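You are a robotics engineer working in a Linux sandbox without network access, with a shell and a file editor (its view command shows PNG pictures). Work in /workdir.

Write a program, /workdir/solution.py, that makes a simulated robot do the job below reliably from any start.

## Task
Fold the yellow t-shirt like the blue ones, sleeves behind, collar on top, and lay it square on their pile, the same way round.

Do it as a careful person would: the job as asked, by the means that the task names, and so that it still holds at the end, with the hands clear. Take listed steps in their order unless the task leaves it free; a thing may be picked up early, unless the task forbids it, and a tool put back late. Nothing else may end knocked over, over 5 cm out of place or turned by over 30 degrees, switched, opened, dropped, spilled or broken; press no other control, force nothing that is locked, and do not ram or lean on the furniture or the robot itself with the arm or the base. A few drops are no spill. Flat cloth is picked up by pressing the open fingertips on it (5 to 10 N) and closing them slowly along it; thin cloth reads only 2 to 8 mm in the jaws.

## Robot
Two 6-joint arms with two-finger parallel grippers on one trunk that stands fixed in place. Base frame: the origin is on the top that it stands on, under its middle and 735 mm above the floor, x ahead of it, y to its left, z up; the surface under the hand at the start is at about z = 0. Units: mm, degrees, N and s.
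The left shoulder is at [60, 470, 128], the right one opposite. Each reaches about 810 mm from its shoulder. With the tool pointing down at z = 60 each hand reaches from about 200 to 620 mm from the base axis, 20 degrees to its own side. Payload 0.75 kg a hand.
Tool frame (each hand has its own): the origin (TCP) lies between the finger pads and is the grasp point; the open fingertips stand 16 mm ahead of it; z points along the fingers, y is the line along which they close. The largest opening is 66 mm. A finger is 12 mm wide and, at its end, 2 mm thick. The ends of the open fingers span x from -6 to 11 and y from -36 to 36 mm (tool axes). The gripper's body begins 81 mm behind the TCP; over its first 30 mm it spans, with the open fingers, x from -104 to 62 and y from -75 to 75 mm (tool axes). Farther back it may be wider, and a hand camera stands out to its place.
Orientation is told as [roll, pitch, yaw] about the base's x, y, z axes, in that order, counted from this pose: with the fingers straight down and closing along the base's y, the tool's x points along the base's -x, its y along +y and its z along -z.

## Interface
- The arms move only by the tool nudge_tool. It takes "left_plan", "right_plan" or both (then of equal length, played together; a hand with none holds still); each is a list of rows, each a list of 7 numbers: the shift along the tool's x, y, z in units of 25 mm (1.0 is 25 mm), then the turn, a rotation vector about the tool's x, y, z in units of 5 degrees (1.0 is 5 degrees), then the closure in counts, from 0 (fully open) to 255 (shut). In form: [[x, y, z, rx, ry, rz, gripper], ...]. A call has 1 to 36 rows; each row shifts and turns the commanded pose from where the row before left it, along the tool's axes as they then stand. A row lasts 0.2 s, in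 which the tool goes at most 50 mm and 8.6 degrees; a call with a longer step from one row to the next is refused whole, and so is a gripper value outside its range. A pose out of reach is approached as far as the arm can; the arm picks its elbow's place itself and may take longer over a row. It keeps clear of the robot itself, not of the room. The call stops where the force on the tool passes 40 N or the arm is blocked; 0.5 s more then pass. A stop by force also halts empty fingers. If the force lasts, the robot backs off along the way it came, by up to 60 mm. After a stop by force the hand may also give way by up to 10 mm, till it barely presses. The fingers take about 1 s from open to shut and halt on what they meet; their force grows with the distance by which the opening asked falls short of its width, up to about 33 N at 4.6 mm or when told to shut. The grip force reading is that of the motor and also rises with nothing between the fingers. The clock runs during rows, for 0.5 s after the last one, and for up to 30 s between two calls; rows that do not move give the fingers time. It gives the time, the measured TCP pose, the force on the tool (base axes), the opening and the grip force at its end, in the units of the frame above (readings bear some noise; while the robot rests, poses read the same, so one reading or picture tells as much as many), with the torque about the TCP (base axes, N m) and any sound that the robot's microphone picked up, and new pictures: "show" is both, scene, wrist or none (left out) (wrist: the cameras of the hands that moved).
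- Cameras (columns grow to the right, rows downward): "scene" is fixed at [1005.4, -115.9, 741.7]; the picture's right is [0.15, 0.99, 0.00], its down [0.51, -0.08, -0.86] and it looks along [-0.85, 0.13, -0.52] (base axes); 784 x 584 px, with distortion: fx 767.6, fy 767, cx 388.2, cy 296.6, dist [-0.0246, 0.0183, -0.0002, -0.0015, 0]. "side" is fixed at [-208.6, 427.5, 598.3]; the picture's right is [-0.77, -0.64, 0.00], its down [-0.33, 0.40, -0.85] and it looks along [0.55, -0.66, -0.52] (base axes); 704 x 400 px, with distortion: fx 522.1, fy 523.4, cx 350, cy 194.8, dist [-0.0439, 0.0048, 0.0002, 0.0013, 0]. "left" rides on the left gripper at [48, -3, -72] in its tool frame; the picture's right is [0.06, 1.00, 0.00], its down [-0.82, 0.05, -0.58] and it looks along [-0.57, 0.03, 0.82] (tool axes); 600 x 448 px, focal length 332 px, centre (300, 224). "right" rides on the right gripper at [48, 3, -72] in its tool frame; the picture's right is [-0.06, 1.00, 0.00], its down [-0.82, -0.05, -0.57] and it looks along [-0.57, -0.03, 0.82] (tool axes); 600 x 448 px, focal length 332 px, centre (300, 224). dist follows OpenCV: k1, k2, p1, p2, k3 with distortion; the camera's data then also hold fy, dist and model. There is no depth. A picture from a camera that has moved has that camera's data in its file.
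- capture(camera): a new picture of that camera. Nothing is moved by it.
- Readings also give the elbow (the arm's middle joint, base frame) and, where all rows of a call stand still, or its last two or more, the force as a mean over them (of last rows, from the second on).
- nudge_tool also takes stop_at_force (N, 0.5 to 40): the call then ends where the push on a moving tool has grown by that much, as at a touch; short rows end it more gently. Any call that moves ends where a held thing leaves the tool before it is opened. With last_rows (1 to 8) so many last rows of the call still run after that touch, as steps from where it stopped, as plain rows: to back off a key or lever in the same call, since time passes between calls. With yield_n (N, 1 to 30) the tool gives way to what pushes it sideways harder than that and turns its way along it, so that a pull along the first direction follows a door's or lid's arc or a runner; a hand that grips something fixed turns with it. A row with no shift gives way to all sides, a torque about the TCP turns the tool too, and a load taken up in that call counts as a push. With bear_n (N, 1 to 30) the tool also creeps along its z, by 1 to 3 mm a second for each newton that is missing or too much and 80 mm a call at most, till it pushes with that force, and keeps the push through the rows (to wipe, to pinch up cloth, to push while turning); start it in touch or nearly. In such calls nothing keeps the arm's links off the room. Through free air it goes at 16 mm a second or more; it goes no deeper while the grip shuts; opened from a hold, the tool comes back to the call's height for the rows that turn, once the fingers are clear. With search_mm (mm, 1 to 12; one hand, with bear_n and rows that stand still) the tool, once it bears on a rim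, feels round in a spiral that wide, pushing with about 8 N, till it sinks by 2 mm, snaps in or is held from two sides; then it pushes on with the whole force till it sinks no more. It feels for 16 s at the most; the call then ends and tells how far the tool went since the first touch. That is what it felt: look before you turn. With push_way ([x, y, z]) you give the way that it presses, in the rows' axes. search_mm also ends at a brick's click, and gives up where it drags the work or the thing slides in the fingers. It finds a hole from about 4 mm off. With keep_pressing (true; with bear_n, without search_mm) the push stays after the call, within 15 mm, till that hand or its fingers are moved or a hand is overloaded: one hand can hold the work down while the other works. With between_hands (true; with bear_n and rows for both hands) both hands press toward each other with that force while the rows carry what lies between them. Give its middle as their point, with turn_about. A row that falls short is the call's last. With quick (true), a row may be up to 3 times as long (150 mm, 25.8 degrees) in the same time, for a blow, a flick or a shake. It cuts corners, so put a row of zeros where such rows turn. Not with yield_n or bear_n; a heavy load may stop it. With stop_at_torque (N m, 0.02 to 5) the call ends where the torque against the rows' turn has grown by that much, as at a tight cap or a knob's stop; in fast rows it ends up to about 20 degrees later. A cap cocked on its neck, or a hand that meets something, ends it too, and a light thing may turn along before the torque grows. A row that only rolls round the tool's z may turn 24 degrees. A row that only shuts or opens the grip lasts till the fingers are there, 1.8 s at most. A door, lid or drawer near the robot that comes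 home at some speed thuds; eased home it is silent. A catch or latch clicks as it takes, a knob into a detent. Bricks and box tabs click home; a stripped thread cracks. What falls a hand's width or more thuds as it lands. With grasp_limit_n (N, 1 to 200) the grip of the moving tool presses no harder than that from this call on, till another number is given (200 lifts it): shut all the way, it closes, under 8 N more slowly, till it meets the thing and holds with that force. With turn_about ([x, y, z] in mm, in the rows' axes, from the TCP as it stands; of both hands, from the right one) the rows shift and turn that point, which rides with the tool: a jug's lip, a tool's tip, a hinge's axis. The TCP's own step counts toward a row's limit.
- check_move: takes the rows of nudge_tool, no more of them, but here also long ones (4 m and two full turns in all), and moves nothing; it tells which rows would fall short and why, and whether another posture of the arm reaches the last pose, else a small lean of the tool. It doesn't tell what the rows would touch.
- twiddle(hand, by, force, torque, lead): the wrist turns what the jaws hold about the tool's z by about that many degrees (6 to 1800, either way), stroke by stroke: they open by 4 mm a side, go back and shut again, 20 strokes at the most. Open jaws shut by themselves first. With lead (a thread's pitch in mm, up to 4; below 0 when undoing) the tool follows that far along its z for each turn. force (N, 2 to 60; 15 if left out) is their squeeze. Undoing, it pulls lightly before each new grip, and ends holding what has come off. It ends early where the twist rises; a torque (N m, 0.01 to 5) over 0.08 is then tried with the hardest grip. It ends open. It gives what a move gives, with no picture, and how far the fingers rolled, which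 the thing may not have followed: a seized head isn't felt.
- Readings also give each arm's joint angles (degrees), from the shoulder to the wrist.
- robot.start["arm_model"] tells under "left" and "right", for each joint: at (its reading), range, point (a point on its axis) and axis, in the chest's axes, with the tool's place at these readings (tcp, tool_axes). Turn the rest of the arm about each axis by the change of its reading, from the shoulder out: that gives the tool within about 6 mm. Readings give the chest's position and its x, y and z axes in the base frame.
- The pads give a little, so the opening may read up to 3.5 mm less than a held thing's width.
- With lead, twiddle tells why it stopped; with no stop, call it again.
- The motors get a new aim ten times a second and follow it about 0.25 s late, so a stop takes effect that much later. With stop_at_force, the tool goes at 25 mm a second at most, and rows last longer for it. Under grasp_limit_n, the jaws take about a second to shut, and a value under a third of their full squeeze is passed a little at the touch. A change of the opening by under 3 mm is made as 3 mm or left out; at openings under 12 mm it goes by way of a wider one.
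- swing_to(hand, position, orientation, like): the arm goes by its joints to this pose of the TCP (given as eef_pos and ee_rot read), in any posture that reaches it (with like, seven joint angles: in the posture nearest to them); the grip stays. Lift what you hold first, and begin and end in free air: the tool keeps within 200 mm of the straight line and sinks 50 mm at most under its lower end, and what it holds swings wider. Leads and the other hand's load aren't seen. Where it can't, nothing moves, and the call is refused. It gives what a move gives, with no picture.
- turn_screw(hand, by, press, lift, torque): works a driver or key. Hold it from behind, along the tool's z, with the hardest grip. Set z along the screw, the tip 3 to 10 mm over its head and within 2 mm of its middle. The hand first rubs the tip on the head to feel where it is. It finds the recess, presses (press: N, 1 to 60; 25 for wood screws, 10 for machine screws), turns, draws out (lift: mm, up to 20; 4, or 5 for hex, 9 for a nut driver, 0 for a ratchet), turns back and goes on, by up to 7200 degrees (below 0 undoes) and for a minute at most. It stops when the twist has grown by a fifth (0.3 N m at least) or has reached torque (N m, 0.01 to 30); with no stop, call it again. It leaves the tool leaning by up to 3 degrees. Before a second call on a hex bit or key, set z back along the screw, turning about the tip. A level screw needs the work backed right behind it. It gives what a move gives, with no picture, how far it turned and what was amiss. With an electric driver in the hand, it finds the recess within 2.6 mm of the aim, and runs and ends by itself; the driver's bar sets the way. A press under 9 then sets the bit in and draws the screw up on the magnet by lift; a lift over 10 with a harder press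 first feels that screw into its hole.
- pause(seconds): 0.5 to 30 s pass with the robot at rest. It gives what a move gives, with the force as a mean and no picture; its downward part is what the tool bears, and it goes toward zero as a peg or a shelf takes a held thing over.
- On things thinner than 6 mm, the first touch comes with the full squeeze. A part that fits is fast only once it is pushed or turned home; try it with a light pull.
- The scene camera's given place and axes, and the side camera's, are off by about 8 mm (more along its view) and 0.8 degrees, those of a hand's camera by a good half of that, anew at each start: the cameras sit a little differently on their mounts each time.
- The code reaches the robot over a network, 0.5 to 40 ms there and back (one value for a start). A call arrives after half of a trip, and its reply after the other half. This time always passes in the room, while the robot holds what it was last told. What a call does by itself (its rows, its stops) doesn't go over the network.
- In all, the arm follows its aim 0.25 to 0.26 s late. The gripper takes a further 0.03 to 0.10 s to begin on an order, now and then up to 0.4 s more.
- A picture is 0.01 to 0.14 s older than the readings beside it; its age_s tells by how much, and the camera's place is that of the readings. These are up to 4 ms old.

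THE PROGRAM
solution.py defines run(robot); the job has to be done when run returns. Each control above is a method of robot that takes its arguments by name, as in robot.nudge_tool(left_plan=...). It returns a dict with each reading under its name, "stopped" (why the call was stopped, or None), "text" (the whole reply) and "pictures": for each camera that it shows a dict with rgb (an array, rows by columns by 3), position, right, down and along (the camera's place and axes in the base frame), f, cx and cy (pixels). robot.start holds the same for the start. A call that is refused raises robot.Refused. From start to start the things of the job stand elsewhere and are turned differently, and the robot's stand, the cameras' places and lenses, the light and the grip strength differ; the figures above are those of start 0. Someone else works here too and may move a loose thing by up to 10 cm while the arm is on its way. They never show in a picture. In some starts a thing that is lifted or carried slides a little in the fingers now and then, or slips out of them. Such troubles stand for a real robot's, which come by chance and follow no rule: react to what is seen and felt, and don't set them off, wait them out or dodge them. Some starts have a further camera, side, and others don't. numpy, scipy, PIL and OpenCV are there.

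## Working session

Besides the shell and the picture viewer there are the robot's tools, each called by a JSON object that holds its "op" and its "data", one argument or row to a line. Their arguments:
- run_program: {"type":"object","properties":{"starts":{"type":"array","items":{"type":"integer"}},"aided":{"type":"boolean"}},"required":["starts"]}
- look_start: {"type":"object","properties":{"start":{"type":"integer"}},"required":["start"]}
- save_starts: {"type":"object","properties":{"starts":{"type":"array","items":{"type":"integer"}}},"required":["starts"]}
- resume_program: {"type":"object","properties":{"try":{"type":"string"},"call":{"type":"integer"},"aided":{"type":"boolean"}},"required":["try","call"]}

Start 0 reads:
t: 0.0
left_eef_pos: [333.1, 114.5, 234.5]
left_ee_rot: [0.8, 0.6, -0.3]
left_ft_force: [-0.4, -0.3, -0.2]
left_ft_torque: [0.0, -0.02, 0.0]
left_width: 66.0
left_finger_force: 0.1
left_joint angles: [52.5, 19.2, 0.0, 62.7, 0.0, 99.1, 52.1]
left_elbow: [154.0, 347.0, 391.8]
right_eef_pos: [325.7, -136.3, 274.4]
right_ee_rot: [-0.7, 0.5, 0.3]
right_ft_force: [-0.4, -0.5, 0.4]
right_ft_torque: [-0.03, 0.03, 0.01]
right_width: 66.0
right_finger_force: 0.0
right_joint angles: [51.5, 15.8, 0.0, 60.0, 0.0, 105.1, 51.2]
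right_elbow: [146.1, -360.8, 401.0]
chest position: [-0.1, -0.2, 127.8]
chest axes: [[1.0, 0.0, 0.0], [0.0, 1.0, 0.0], [0.0, 0.0, 1.0]]
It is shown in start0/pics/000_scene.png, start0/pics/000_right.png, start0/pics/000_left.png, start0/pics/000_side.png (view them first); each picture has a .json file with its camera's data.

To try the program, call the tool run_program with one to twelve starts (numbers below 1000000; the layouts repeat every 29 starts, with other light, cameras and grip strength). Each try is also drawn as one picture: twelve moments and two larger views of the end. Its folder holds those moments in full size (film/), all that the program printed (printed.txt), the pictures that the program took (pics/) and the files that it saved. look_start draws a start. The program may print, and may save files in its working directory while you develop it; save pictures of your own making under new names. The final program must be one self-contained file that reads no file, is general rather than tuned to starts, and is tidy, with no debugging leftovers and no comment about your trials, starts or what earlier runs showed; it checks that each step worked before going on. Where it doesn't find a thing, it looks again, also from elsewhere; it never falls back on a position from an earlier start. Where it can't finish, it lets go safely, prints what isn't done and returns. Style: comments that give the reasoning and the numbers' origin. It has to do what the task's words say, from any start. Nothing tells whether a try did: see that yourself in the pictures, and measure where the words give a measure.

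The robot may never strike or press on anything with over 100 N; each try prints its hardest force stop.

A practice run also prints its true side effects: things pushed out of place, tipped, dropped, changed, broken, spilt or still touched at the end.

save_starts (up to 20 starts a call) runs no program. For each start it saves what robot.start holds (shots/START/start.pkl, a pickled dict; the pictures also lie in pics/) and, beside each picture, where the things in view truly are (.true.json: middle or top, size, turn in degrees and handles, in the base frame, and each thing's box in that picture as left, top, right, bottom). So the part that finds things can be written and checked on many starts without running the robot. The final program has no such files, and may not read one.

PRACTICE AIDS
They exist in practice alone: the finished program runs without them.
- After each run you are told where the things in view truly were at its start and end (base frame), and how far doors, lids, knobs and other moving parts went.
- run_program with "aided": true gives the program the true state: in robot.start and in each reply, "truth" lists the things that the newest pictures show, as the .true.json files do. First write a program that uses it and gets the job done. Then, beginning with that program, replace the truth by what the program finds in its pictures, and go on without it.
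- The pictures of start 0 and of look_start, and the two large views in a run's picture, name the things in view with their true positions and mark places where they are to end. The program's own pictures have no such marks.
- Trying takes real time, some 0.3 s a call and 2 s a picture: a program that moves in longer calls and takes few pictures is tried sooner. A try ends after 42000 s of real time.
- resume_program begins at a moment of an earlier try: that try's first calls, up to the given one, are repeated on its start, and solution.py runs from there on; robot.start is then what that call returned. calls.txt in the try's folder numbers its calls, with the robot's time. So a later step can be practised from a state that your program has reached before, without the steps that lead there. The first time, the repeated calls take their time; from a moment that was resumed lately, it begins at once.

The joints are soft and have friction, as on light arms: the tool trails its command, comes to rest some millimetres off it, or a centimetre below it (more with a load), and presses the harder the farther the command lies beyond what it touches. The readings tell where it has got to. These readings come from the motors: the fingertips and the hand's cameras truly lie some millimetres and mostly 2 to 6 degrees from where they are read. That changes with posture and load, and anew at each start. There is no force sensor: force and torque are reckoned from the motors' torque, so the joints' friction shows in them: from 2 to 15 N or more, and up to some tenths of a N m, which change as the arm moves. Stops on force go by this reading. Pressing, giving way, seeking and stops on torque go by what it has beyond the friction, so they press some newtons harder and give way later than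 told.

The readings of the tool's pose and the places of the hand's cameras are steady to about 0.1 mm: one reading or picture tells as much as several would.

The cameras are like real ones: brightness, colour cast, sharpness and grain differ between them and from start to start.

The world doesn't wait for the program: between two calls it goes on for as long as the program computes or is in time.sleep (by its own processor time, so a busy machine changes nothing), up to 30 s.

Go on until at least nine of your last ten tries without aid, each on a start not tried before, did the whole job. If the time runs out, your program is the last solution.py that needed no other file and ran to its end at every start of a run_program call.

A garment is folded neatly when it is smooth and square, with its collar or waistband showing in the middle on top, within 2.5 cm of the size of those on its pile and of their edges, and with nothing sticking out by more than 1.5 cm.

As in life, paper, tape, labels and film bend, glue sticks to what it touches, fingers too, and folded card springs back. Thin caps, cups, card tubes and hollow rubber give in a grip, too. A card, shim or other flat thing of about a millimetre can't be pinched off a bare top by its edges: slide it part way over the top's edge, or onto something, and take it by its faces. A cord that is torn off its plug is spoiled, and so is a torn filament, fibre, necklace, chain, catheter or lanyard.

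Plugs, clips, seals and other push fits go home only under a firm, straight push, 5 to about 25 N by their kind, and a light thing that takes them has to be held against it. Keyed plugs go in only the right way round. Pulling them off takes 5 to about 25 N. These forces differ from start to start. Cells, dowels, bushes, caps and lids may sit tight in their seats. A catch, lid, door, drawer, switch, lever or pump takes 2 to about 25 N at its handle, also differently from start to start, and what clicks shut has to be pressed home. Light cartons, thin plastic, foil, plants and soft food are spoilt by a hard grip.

```bash
cd /workdir; ls -laR . | head -60; cat start0/pics/*.json | head -150; nproc; free -g; python3 -V
```

```text
.:
total 16
drwxr-xr-x  4 agent agent 4096 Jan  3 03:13 .
drwxr-xr-x 22 root  root  4096 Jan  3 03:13 ..
drwxr-xr-x  2 agent agent 4096 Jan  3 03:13 pics
drwxr-xr-x  3 agent agent 4096 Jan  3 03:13 start0

./pics:
total 8
drwxr-xr-x 2 agent agent 4096 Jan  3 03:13 .
drwxr-xr-x 4 agent agent 4096 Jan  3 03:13 ..

./start0:
total 12
drwxr-xr-x 3 agent agent 4096 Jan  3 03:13 .
drwxr-xr-x 4 agent agent 4096 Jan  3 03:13 ..
drwxr-xr-x 2 agent agent 4096 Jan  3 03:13 pics

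./start0/pics:
total 1680
drwxr-xr-x 2 agent agent   4096 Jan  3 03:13 .
drwxr-xr-x 3 agent agent   4096 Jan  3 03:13 ..
-rw-r--r-- 1 agent agent    194 Jan  1  1970 000_left.json
-rw-r--r-- 1 agent agent 306791 Jan  1  1970 000_left.png
-rw-r--r-- 1 agent agent    198 Jan  1  1970 000_right.json
-rw-r--r-- 1 agent agent 396727 Jan  1  1970 000_right.png
-rw-r--r-- 1 agent agent    276 Jan  1  1970 000_scene.json
-rw-r--r-- 1 agent agent 550021 Jan  1  1970 000_scene.png
-rw-r--r-- 1 agent agent    273 Jan  1  1970 000_side.json
-rw-r--r-- 1 agent agent 435465 Jan  1  1970 000_side.png
{"position": [286.2, 110.1, 306.0], "right": [-0.0536, 0.9984, 0.0143], "down": [0.8218, 0.036, 0.5686], "along": [0.5673, 0.0423, -0.8225], "f": 332.5, "cx": 300.0, "cy": 224.0, "age_s": 0.025}{"position": [278.8, -132.2, 346.4], "right": [0.0558, 0.9984, -0.0124], "down": [0.8213, -0.0389, 0.5691], "along": [0.5677, -0.0419, -0.8222], "f": 332.5, "cx": 300.0, "cy": 224.0, "age_s": 0.024}{"position": [1005.4, -115.9, 741.7], "right": [0.1507, 0.9886, 0.0], "down": [0.5126, -0.0781, -0.8551], "along": [-0.8453, 0.1289, -0.5185], "f": 767.6, "cx": 388.2, "cy": 296.6, "fy": 767.0, "dist": [-0.0246, 0.0183, -0.0002, -0.0015, 0], "model": "radial", "age_s": 0.022}{"position": [-208.6, 427.5, 598.3], "right": [-0.7684, -0.64, 0.0], "down": [-0.3338, 0.4007, -0.8532], "along": [0.5461, -0.6556, -0.5215], "f": 522.1, "cx": 350.0, "cy": 194.8, "fy": 523.4, "dist": [-0.0439, 0.0048, 0.0002, 0.0013, 0], "model": "radial", "age_s": 0.047}2
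               total        used        free      shared  buff/cache   available
Mem:               3           0           3           0           0           3
Swap:              0           0           0
Python 3.13.15
```

View /workdir/start0/pics/000_scene.png

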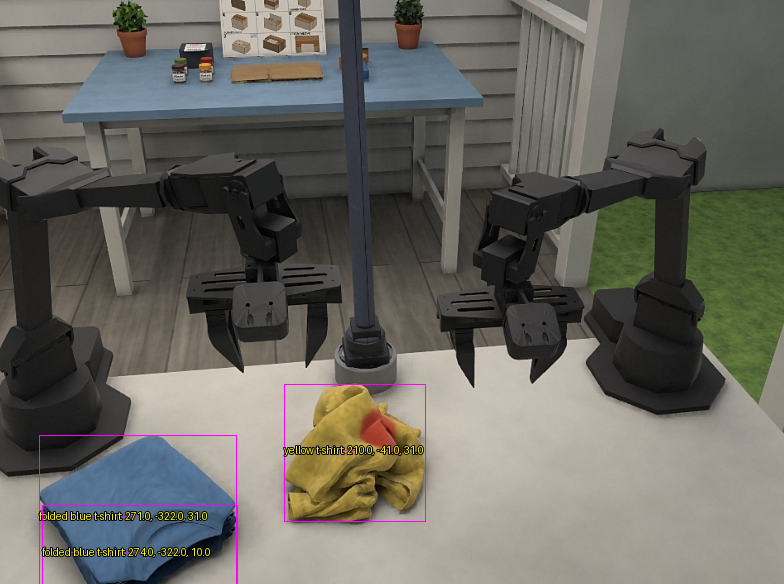

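View /workdir/start0/pics/000_right.png

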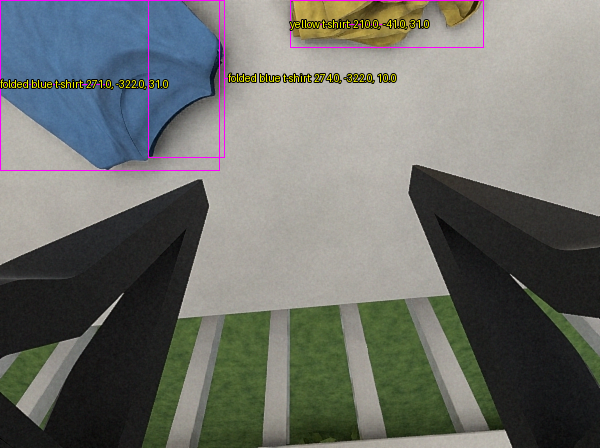

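View /workdir/start0/pics/000_left.png

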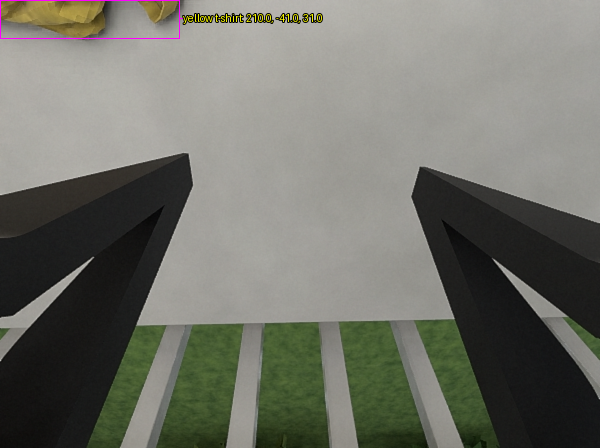

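View /workdir/start0/pics/000_side.png

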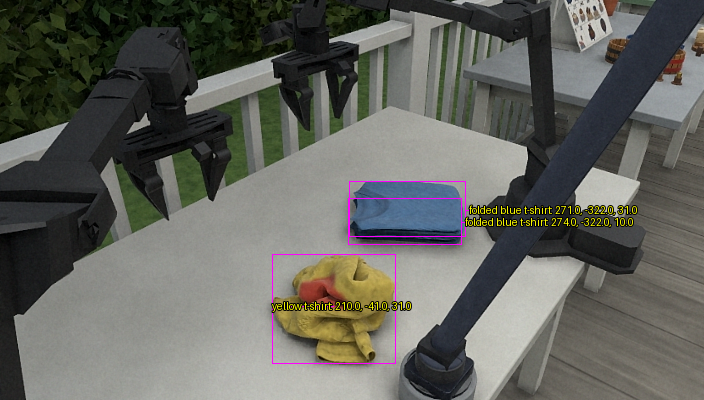

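{"op": "save_starts", "data": {
  "starts": [0,1,2,3,4,5,6,7,8,9,10,11,12,13,14,15,16,17,18,19]
}}

```text
shots/0: start.pkl, pics/000_scene.true.json, pics/000_right.true.json, pics/000_left.true.json, pics/000_side.true.json
shots/1: start.pkl, pics/000_scene.true.json, pics/000_right.true.json, pics/000_left.true.json, pics/000_side.true.json
shots/2: start.pkl, pics/000_scene.true.json, pics/000_right.true.json, pics/000_left.true.json, pics/000_side.true.json
shots/3: start.pkl, pics/000_scene.true.json, pics/000_right.true.json, pics/000_left.true.json, pics/000_side.true.json
shots/4: start.pkl, pics/000_scene.true.json, pics/000_right.true.json, pics/000_left.true.json, pics/000_side.true.json
shots/5: start.pkl, pics/000_scene.true.json, pics/000_right.true.json, pics/000_left.true.json, pics/000_side.true.json
shots/6: start.pkl, pics/000_scene.true.json, pics/000_right.true.json, pics/000_left.true.json, pics/000_side.true.json
shots/7: start.pkl, pics/000_scene.true.json, pics/000_right.true.json, pics/000_left.true.json, pics/000_side.true.json
shots/8: start.pkl, pics/000_scene.true.json, pics/000_right.true.json, pics/000_left.true.json, pics/000_side.true.json
shots/9: start.pkl, pics/000_scene.true.json, pics/000_right.true.json, pics/000_left.true.json, pics/000_side.true.json
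shots/10: start.pkl, pics/000_scene.true.json, pics/000_right.true.json, pics/000_left.true.json, pics/000_side.true.json
shots/11: start.pkl, pics/000_scene.true.json, pics/000_right.true.json, pics/000_left.true.json, pics/000_side.true.json
shots/12: start.pkl, pics/000_scene.true.json, pics/000_right.true.json, pics/000_left.true.json, pics/000_side.true.json
shots/13: start.pkl, pics/000_scene.true.json, pics/000_right.true.json, pics/000_left.true.json, pics/000_side.true.json
shots/14: start.pkl, pics/000_scene.true.json, pics/000_right.true.json, pics/000_left.true.json, pics/000_side.true.json
shots/15: start.pkl, pics/000_scene.true.json, pics/000_right.true.json, pics/000_left.true.json, pics/000_side.true.json
shots/16: start.pkl, pics/000_scene.true.json, pics/000_right.true.json, pics/000_left.true.json, pics/000_side.true.json
shots/17: start.pkl, pics/000_scene.true.json, pics/000_right.true.json, pics/000_left.true.json, pics/000_side.true.json
shots/18: start.pkl, pics/000_scene.true.json, pics/000_right.true.json, pics/000_left.true.json, pics/000_side.true.json
shots/19: start.pkl, pics/000_scene.true.json, pics/000_right.true.json, pics/000_left.true.json, pics/000_side.true.json
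```

```bash
cd /workdir; pip list 2>/dev/null; which gcc g++ cc clang; lscpu | head -30
```

```text
which: no gcc in (/usr/local/sbin:/usr/local/bin:/usr/sbin:/usr/bin:/sbin:/bin)
which: no g++ in (/usr/local/sbin:/usr/local/bin:/usr/sbin:/usr/bin:/sbin:/bin)
which: no cc in (/usr/local/sbin:/usr/local/bin:/usr/sbin:/usr/bin:/sbin:/bin)
which: no clang in (/usr/local/sbin:/usr/local/bin:/usr/sbin:/usr/bin:/sbin:/bin)
bash: lscpu: command not found
```

{"op": "save_starts", "data": {
  "starts": [20,21,22,23,24,25,26,27,28,29,30,58]
}}

```text
shots/20: start.pkl, pics/000_scene.true.json, pics/000_right.true.json, pics/000_left.true.json, pics/000_side.true.json
shots/21: start.pkl, pics/000_scene.true.json, pics/000_right.true.json, pics/000_left.true.json, pics/000_side.true.json
shots/22: start.pkl, pics/000_scene.true.json, pics/000_right.true.json, pics/000_left.true.json, pics/000_side.true.json
shots/23: start.pkl, pics/000_scene.true.json, pics/000_right.true.json, pics/000_left.true.json, pics/000_side.true.json
shots/24: start.pkl, pics/000_scene.true.json, pics/000_right.true.json, pics/000_left.true.json, pics/000_side.true.json
shots/25: start.pkl, pics/000_scene.true.json, pics/000_right.true.json, pics/000_left.true.json, pics/000_side.true.json
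shots/26: start.pkl, pics/000_scene.true.json, pics/000_right.true.json, pics/000_left.true.json, pics/000_side.true.json
shots/27: start.pkl, pics/000_scene.true.json, pics/000_right.true.json, pics/000_left.true.json, pics/000_side.true.json
shots/28: start.pkl, pics/000_scene.true.json, pics/000_right.true.json, pics/000_left.true.json, pics/000_side.true.json
shots/29: start.pkl, pics/000_scene.true.json, pics/000_right.true.json, pics/000_left.true.json, pics/000_side.true.json
shots/30: start.pkl, pics/000_scene.true.json, pics/000_right.true.json, pics/000_left.true.json, pics/000_side.true.json
shots/58: start.pkl, pics/000_scene.true.json, pics/000_right.true.json, pics/000_left.true.json, pics/000_side.true.json
```

```bash
cd /workdir; mkdir -p dev view; cat > dev/sheet0.py <<'E'
import pickle,json,numpy as np,cv2,os
ims=[]
for s in list(range(31))+[58]:
    d=pickle.load(open(f'shots/{s}/start.pkl','rb'))
    t=json.load(open(f'shots/{s}/pics/000_scene.true.json'))
    p=d['pictures']['scene']
    print(s,list(d['pictures']),p['rgb'].shape,p['position'],p['along'],round(p['f']))
    for th in t['things']:
        print('    ',{k:v for k,v in th.items() if k in('name','centre','size','yaw','lies_open','top_z')})
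    im=cv2.resize(p['rgb'][...,::-1],(490,365),interpolation=cv2.INTER_AREA)
    cv2.putText(im,str(s),(5,25),0,0.9,(0,0,255),2)
    ims.append(im)
for k in range(2):
    cv2.imwrite(f'view/sheet{k}.jpg',np.vstack([np.hstack(ims[k*16+i*4:k*16+i*4+4]) for i in range(4)]))
E
python3 dev/sheet0.py; python3 -c "import mujoco; print(mujoco.__version__)"
```

```text
0 ['scene', 'right', 'left', 'side'] (584, 784, 3) [1005.4 -115.9  741.7] [-0.8453  0.1289 -0.5185] 768
     {'name': 'yellow t-shirt', 'centre': [210.0, -41.0, 31.0], 'top_z': 101.0, 'lies_open': 0.21}
     {'name': 'folded blue t-shirt', 'centre': [271.0, -322.0, 31.0], 'size': [189.0, 229.0, 21.0], 'yaw': -55.0}
     {'name': 'folded blue t-shirt', 'centre': [274.0, -322.0, 10.0], 'size': [189.0, 229.0, 21.0], 'yaw': -56.0}
1 ['scene', 'right', 'left', 'side'] (584, 784, 3) [691.   32.2 633.2] [-0.7466 -0.0346 -0.6644] 768
     {'name': 'yellow t-shirt', 'centre': [304.0, 53.0, 31.0], 'top_z': 100.0, 'lies_open': 0.21}
     {'name': 'folded blue t-shirt', 'centre': [315.0, 444.0, 31.0], 'size': [189.0, 229.0, 21.0], 'yaw': 82.0}
     {'name': 'folded blue t-shirt', 'centre': [313.0, 446.0, 10.0], 'size': [189.0, 229.0, 21.0], 'yaw': 81.0}
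2 ['scene', 'right', 'left', 'side'] (584, 784, 3) [884.6 161.4 845.4] [-0.7347 -0.1386 -0.6641] 522
     {'name': 'yellow t-shirt', 'centre': [301.0, -171.0, 31.0], 'top_z': 101.0, 'lies_open': 0.21}
3 ['scene', 'right', 'left', 'side'] (584, 784, 3) [-489.1  -83.2  879. ] [ 0.7272  0.073  -0.6826] 688
     {'name': 'yellow t-shirt', 'centre': [149.0, 183.0, 31.0], 'top_z': 101.0, 'lies_open': 0.22}
     {'name': 'folded blue t-shirt', 'centre': [167.0, -238.0, 31.0], 'size': [189.0, 229.0, 21.0], 'yaw': -70.0}
     {'name': 'folded blue t-shirt', 'centre': [170.0, -239.0, 10.0], 'size': [189.0, 229.0, 21.0], 'yaw': -71.0}
4 ['scene', 'right', 'left', 'side'] (584, 784, 3) [1005.8  -90.7  774.6] [-0.7922  0.1887 -0.5803] 768
     {'name': 'yellow t-shirt', 'centre': [321.0, 76.0, 31.0], 'top_z': 101.0, 'lies_open': 0.22}
     {'name': 'folded blue t-shirt', 'centre': [321.0, 482.0, 31.0], 'size': [189.0, 229.0, 21.0], 'yaw': 55.0}
     {'name': 'folded blue t-shirt', 'centre': [320.0, 485.0, 10.0], 'size': [189.0, 229.0, 21.0], 'yaw': 54.0}
5 ['scene', 'right', 'left', 'side'] (584, 784, 3) [-179.9  491.8  590.5] [ 0.5475 -0.6629 -0.5107] 768
     {'name': 'yellow t-shirt', 'centre': [314.0, 115.0, 31.0], 'top_z': 100.0, 'lies_open': 0.21}
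     {'name': 'folded blue t-shirt', 'centre': [310.0, 334.0, 31.0], 'size': [189.0, 229.0, 21.0], 'yaw': 58.0}
     {'name': 'folded blue t-shirt', 'centre': [310.0, 337.0, 10.0], 'size': [189.0, 229.0, 21.0], 'yaw': 57.0}
6 ['scene', 'right', 'left', 'side'] (584, 784, 3) [ 724.8 -112.   575.7] [-0.7909  0.2044 -0.5768] 768
     {'name': 'yellow t-shirt', 'centre': [280.0, 38.0, 31.0], 'top_z': 101.0, 'lies_open': 0.22}
     {'name': 'folded blue t-shirt', 'centre': [416.0, 303.0, 31.0], 'size': [189.0, 229.0, 21.0], 'yaw': 93.0}
     {'name': 'folded blue t-shirt', 'centre': [413.0, 305.0, 10.0], 'size': [189.0, 229.0, 21.0], 'yaw': 92.0}
7 ['scene', 'right', 'left', 'side'] (584, 784, 3) [743.1  75.  930. ] [-0.6316 -0.121  -0.7658] 544
     {'name': 'yellow t-shirt', 'centre': [220.0, 141.0, 31.0], 'top_z': 100.0, 'lies_open': 0.22}
     {'name': 'folded blue t-shirt', 'centre': [162.0, -197.0, 31.0], 'size': [189.0, 229.0, 21.0], 'yaw': -69.0}
     {'name': 'folded blue t-shirt', 'centre': [165.0, -198.0, 10.0], 'size': [189.0, 229.0, 21.0], 'yaw': -70.0}
8 ['scene', 'right', 'left', 'side'] (584, 784, 3) [903.7 215.1 822.6] [-0.7021 -0.2025 -0.6826] 572
     {'name': 'yellow t-shirt', 'centre': [364.0, -190.0, 31.0], 'top_z': 101.0, 'lies_open': 0.22}
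     {'name': 'folded blue t-shirt', 'centre': [254.0, 247.0, 31.0], 'size': [189.0, 229.0, 21.0], 'yaw': 56.0}
     {'name': 'folded blue t-shirt', 'centre': [253.0, 251.0, 10.0], 'size': [189.0, 229.0, 21.0], 'yaw': 55.0}
9 ['scene', 'right', 'left', 'side'] (584, 784, 3) [772.7  14.5 923.8] [-0.6591 -0.0563 -0.75  ] 550
     {'name': 'yellow t-shirt', 'centre': [205.0, 213.0, 31.0], 'top_z': 101.0, 'lies_open': 0.21}
     {'name': 'folded blue t-shirt', 'centre': [161.0, -188.0, 31.0], 'size': [189.0, 229.0, 21.0], 'yaw': -112.0}
     {'name': 'folded blue t-shirt', 'centre': [163.0, -191.0, 10.0], 'size': [189.0, 229.0, 21.0], 'yaw': -113.0}
10 ['scene', 'right', 'left', 'side'] (584, 784, 3) [871.1 -64.3 781.4] [-0.7829  0.0101 -0.6221] 540
     {'name': 'yellow t-shirt', 'centre': [216.0, 73.0, 31.0], 'top_z': 101.0, 'lies_open': 0.22}
     {'name': 'folded blue t-shirt', 'centre': [249.0, -233.0, 31.0], 'size': [189.0, 229.0, 21.0], 'yaw': -102.0}
     {'name': 'folded blue t-shirt', 'centre': [251.0, -236.0, 10.0], 'size': [189.0, 229.0, 21.0], 'yaw': -103.0}
11 ['scene', 'right', 'left', 'side'] (584, 784, 3) [-47.7 351.1 677.5] [ 0.4285 -0.6534 -0.624 ] 768
     {'name': 'yellow t-shirt', 'centre': [291.0, -48.0, 31.0], 'top_z': 101.0, 'lies_open': 0.21}
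     {'name': 'folded blue t-shirt', 'centre': [286.0, 370.0, 31.0], 'size': [189.0, 229.0, 21.0], 'yaw': 113.0}
     {'name': 'folded blue t-shirt', 'centre': [283.0, 371.0, 10.0], 'size': [189.0, 229.0, 21.0], 'yaw': 112.0}
12 ['scene', 'right', 'left', 'side'] (584, 784, 3) [-132.1  340.6  716.3] [ 0.5408 -0.4477 -0.7121] 768
     {'name': 'yellow t-shirt', 'centre': [243.0, 78.0, 31.0], 'top_z': 100.0, 'lies_open': 0.21}
     {'name': 'folded blue t-shirt', 'centre': [295.0, 347.0, 31.0], 'size': [189.0, 229.0, 21.0], 'yaw': 69.0}
     {'name': 'folded blue t-shirt', 'centre': [293.0, 350.0, 10.0], 'size': [189.0, 229.0, 21.0], 'yaw': 68.0}
13 ['scene', 'right', 'left', 'side'] (584, 784, 3) [ 963.3 -205.7  657.7] [-0.856   0.1414 -0.4972] 581
     {'name': 'yellow t-shirt', 'centre': [131.0, 150.0, 31.0], 'top_z': 101.0, 'lies_open': 0.21}
     {'name': 'folded blue t-shirt', 'centre': [152.0, -234.0, 31.0], 'size': [189.0, 229.0, 21.0], 'yaw': -66.0}
     {'name': 'folded blue t-shirt', 'centre': [156.0, -235.0, 10.0], 'size': [189.0, 229.0, 21.0], 'yaw': -67.0}
14 ['scene', 'right', 'left', 'side'] (584, 784, 3) [ 949.7 -333.   666.5] [-0.7802  0.3383 -0.5262] 557
     {'name': 'yellow t-shirt', 'centre': [130.0, 101.0, 31.0], 'top_z': 100.0, 'lies_open': 0.21}
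     {'name': 'folded blue t-shirt', 'centre': [123.0, -192.0, 31.0], 'size': [189.0, 229.0, 21.0], 'yaw': -109.0}
     {'name': 'folded blue t-shirt', 'centre': [125.0, -195.0, 10.0], 'size': [189.0, 229.0, 21.0], 'yaw': -110.0}
15 ['scene', 'right', 'left', 'side'] (584, 784, 3) [ 597.6 -190.3  690.5] [-0.589   0.3324 -0.7366] 768
     {'name': 'yellow t-shirt', 'centre': [273.0, 66.0, 31.0], 'top_z': 101.0, 'lies_open': 0.21}
     {'name': 'folded blue t-shirt', 'centre': [394.0, 415.0, 31.0], 'size': [189.0, 229.0, 21.0], 'yaw': 119.0}
     {'name': 'folded blue t-shirt', 'centre': [391.0, 416.0, 10.0], 'size': [189.0, 229.0, 21.0], 'yaw': 118.0}
16 ['scene', 'right', 'left', 'side'] (584, 784, 3) [-865.7   61.2  840.2] [ 0.8396 -0.0656 -0.5392] 768
     {'name': 'yellow t-shirt', 'centre': [82.0, 224.0, 31.0], 'top_z': 100.0, 'lies_open': 0.21}
     {'name': 'folded blue t-shirt', 'centre': [169.0, -194.0, 31.0], 'size': [189.0, 229.0, 21.0], 'yaw': -103.0}
     {'name': 'folded blue t-shirt', 'centre': [171.0, -197.0, 10.0], 'size': [189.0, 229.0, 21.0], 'yaw': -104.0}
17 ['scene', 'right', 'left', 'side'] (584, 784, 3) [1009.6  184.9 1166.2] [-0.6827 -0.1743 -0.7096] 763
     {'name': 'yellow t-shirt', 'centre': [107.0, 153.0, 31.0], 'top_z': 100.0, 'lies_open': 0.21}
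     {'name': 'folded blue t-shirt', 'centre': [93.0, -240.0, 31.0], 'size': [189.0, 229.0, 21.0], 'yaw': -100.0}
     {'name': 'folded blue t-shirt', 'centre': [95.0, -242.0, 10.0], 'size': [189.0, 229.0, 21.0], 'yaw': -101.0}
18 ['scene', 'right', 'left', 'side'] (584, 784, 3) [ 737.5 -190.   923.8] [-0.5171  0.2475 -0.8193] 588
     {'name': 'yellow t-shirt', 'centre': [299.0, -197.0, 31.0], 'top_z': 101.0, 'lies_open': 0.22}
     {'name': 'folded blue t-shirt', 'centre': [202.0, 221.0, 31.0], 'size': [189.0, 229.0, 21.0], 'yaw': 81.0}
     {'name': 'folded blue t-shirt', 'centre': [200.0, 223.0, 10.0], 'size': [189.0, 229.0, 21.0], 'yaw': 80.0}
19 ['scene', 'right', 'left', 'side'] (584, 784, 3) [-57.9 509.1 630.2] [ 0.3822 -0.7221 -0.5766] 768
     {'name': 'yellow t-shirt', 'centre': [313.0, 55.0, 31.0], 'top_z': 101.0, 'lies_open': 0.22}
     {'name': 'folded blue t-shirt', 'centre': [380.0, 393.0, 31.0], 'size': [189.0, 229.0, 21.0], 'yaw': 91.0}
     {'name': 'folded blue t-shirt', 'centre': [377.0, 396.0, 10.0], 'size': [189.0, 229.0, 21.0], 'yaw': 90.0}
20 ['scene', 'right', 'left', 'side'] (584, 784, 3) [-45.1 307.7 701.7] [ 0.4166 -0.5696 -0.7085] 768
     {'name': 'yellow t-shirt', 'centre': [257.0, -32.0, 31.0], 'top_z': 100.0, 'lies_open': 0.22}
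     {'name': 'folded blue t-shirt', 'centre': [303.0, 320.0, 31.0], 'size': [189.0, 229.0, 21.0], 'yaw': 112.0}
     {'name': 'folded blue t-shirt', 'centre': [300.0, 321.0, 10.0], 'size': [189.0, 229.0, 21.0], 'yaw': 110.0}
21 ['scene', 'right', 'left', 'side'] (584, 784, 3) [936.5  76.3 627.1] [-0.8703 -0.1882 -0.4552] 557
     {'name': 'yellow t-shirt', 'centre': [146.0, 36.0, 31.0], 'top_z': 101.0, 'lies_open': 0.21}
     {'name': 'folded blue t-shirt', 'centre': [271.0, -274.0, 31.0], 'size': [189.0, 229.0, 21.0], 'yaw': -79.0}
     {'name': 'folded blue t-shirt', 'centre': [274.0, -276.0, 10.0], 'size': [189.0, 229.0, 21.0], 'yaw': -80.0}
22 ['scene', 'right', 'left', 'side'] (584, 784, 3) [ 923.9 -117.1  766.6] [-0.7602  0.1751 -0.6256] 540
     {'name': 'yellow t-shirt', 'centre': [314.0, -114.0, 31.0], 'top_z': 101.0, 'lies_open': 0.21}
     {'name': 'folded blue t-shirt', 'centre': [253.0, 188.0, 31.0], 'size': [189.0, 229.0, 21.0], 'yaw': 64.0}
     {'name': 'folded blue t-shirt', 'centre': [252.0, 192.0, 10.0], 'size': [189.0, 229.0, 21.0], 'yaw': 63.0}
23 ['scene', 'right', 'left', 'side'] (584, 784, 3) [-107.9  335.5  754.5] [ 0.5196 -0.4228 -0.7425] 768
     {'name': 'yellow t-shirt', 'centre': [327.0, 76.0, 31.0], 'top_z': 101.0, 'lies_open': 0.22}
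     {'name': 'folded blue t-shirt', 'centre': [321.0, 367.0, 31.0], 'size': [189.0, 229.0, 21.0], 'yaw': 122.0}
     {'name': 'folded blue t-shirt', 'centre': [318.0, 367.0, 10.0], 'size': [189.0, 229.0, 21.0], 'yaw': 121.0}
24 ['scene', 'right', 'left', 'side'] (584, 784, 3) [-295.5  432.   806.5] [ 0.625  -0.3786 -0.6827] 768
     {'name': 'yellow t-shirt', 'centre': [168.0, 161.0, 31.0], 'top_z': 101.0, 'lies_open': 0.21}
     {'name': 'folded blue t-shirt', 'centre': [140.0, -228.0, 31.0], 'size': [189.0, 229.0, 21.0], 'yaw': -94.0}
     {'name': 'folded blue t-shirt', 'centre': [142.0, -231.0, 10.0], 'size': [189.0, 229.0, 21.0], 'yaw': -95.0}
25 ['scene', 'right', 'left', 'side'] (584, 784, 3) [721.7 318.2 882.9] [-0.5221 -0.2708 -0.8088] 689
     {'name': 'yellow t-shirt', 'centre': [296.0, -115.0, 31.0], 'top_z': 101.0, 'lies_open': 0.22}
     {'name': 'folded blue t-shirt', 'centre': [278.0, 303.0, 31.0], 'size': [189.0, 229.0, 21.0], 'yaw': 86.0}
     {'name': 'folded blue t-shirt', 'centre': [276.0, 305.0, 10.0], 'size': [189.0, 229.0, 21.0], 'yaw': 85.0}
26 ['scene', 'right', 'left', 'side'] (584, 784, 3) [ 811.3 -136.   857.4] [-0.6756  0.0978 -0.7307] 567
     {'name': 'yellow t-shirt', 'centre': [127.0, 161.0, 31.0], 'top_z': 100.0, 'lies_open': 0.21}
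     {'name': 'folded blue t-shirt', 'centre': [179.0, -118.0, 31.0], 'size': [189.0, 229.0, 21.0], 'yaw': -89.0}
27 ['scene', 'right', 'left', 'side'] (584, 784, 3) [-211.6 -363.5  809.8] [ 0.6115  0.3904 -0.6882] 768
     {'name': 'yellow t-shirt', 'centre': [311.0, -143.0, 31.0], 'top_z': 101.0, 'lies_open': 0.21}
     {'name': 'folded blue t-shirt', 'centre': [291.0, 242.0, 31.0], 'size': [189.0, 229.0, 21.0], 'yaw': 54.0}
     {'name': 'folded blue t-shirt', 'centre': [291.0, 245.0, 10.0], 'size': [189.0, 229.0, 21.0], 'yaw': 53.0}
28 ['scene', 'right', 'left', 'side'] (584, 784, 3) [925.2 175.4 757.6] [-0.8092 -0.1856 -0.5574] 510
     {'name': 'yellow t-shirt', 'centre': [176.0, 138.0, 31.0], 'top_z': 100.0, 'lies_open': 0.22}
     {'name': 'folded blue t-shirt', 'centre': [85.0, -229.0, 31.0], 'size': [189.0, 229.0, 21.0], 'yaw': -73.0}
     {'name': 'folded blue t-shirt', 'centre': [88.0, -230.0, 10.0], 'size': [189.0, 229.0, 21.0], 'yaw': -74.0}
29 ['scene', 'right', 'left', 'side'] (584, 784, 3) [593.8 -35.6 712. ] [-0.6891  0.1048 -0.7171] 768
     {'name': 'yellow t-shirt', 'centre': [210.0, -41.0, 31.0], 'top_z': 101.0, 'lies_open': 0.21}
     {'name': 'folded blue t-shirt', 'centre': [271.0, -322.0, 31.0], 'size': [189.0, 229.0, 21.0], 'yaw': -55.0}
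     {'name': 'folded blue t-shirt', 'centre': [274.0, -322.0, 10.0], 'size': [189.0, 229.0, 21.0], 'yaw': -56.0}
30 ['scene', 'right', 'left', 'side'] (584, 784, 3) [-143.  -412.   570.9] [ 0.5976  0.6434 -0.4785] 768
     {'name': 'yellow t-shirt', 'centre': [304.0, 53.0, 31.0], 'top_z': 100.0, 'lies_open': 0.21}
     {'name': 'folded blue t-shirt', 'centre': [315.0, 444.0, 31.0], 'size': [189.0, 229.0, 21.0], 'yaw': 82.0}
     {'name': 'folded blue t-shirt', 'centre': [313.0, 446.0, 10.0], 'size': [189.0, 229.0, 21.0], 'yaw': 81.0}
58 ['scene', 'right', 'left', 'side'] (584, 784, 3) [801.8 -80.3 975.4] [-0.6579  0.159  -0.7361] 768
     {'name': 'yellow t-shirt', 'centre': [210.0, -41.0, 31.0], 'top_z': 101.0, 'lies_open': 0.21}
     {'name': 'folded blue t-shirt', 'centre': [271.0, -322.0, 31.0], 'size': [189.0, 229.0, 21.0], 'yaw': -55.0}
     {'name': 'folded blue t-shirt', 'centre': [274.0, -322.0, 10.0], 'size': [189.0, 229.0, 21.0], 'yaw': -56.0}
3.10.0
```

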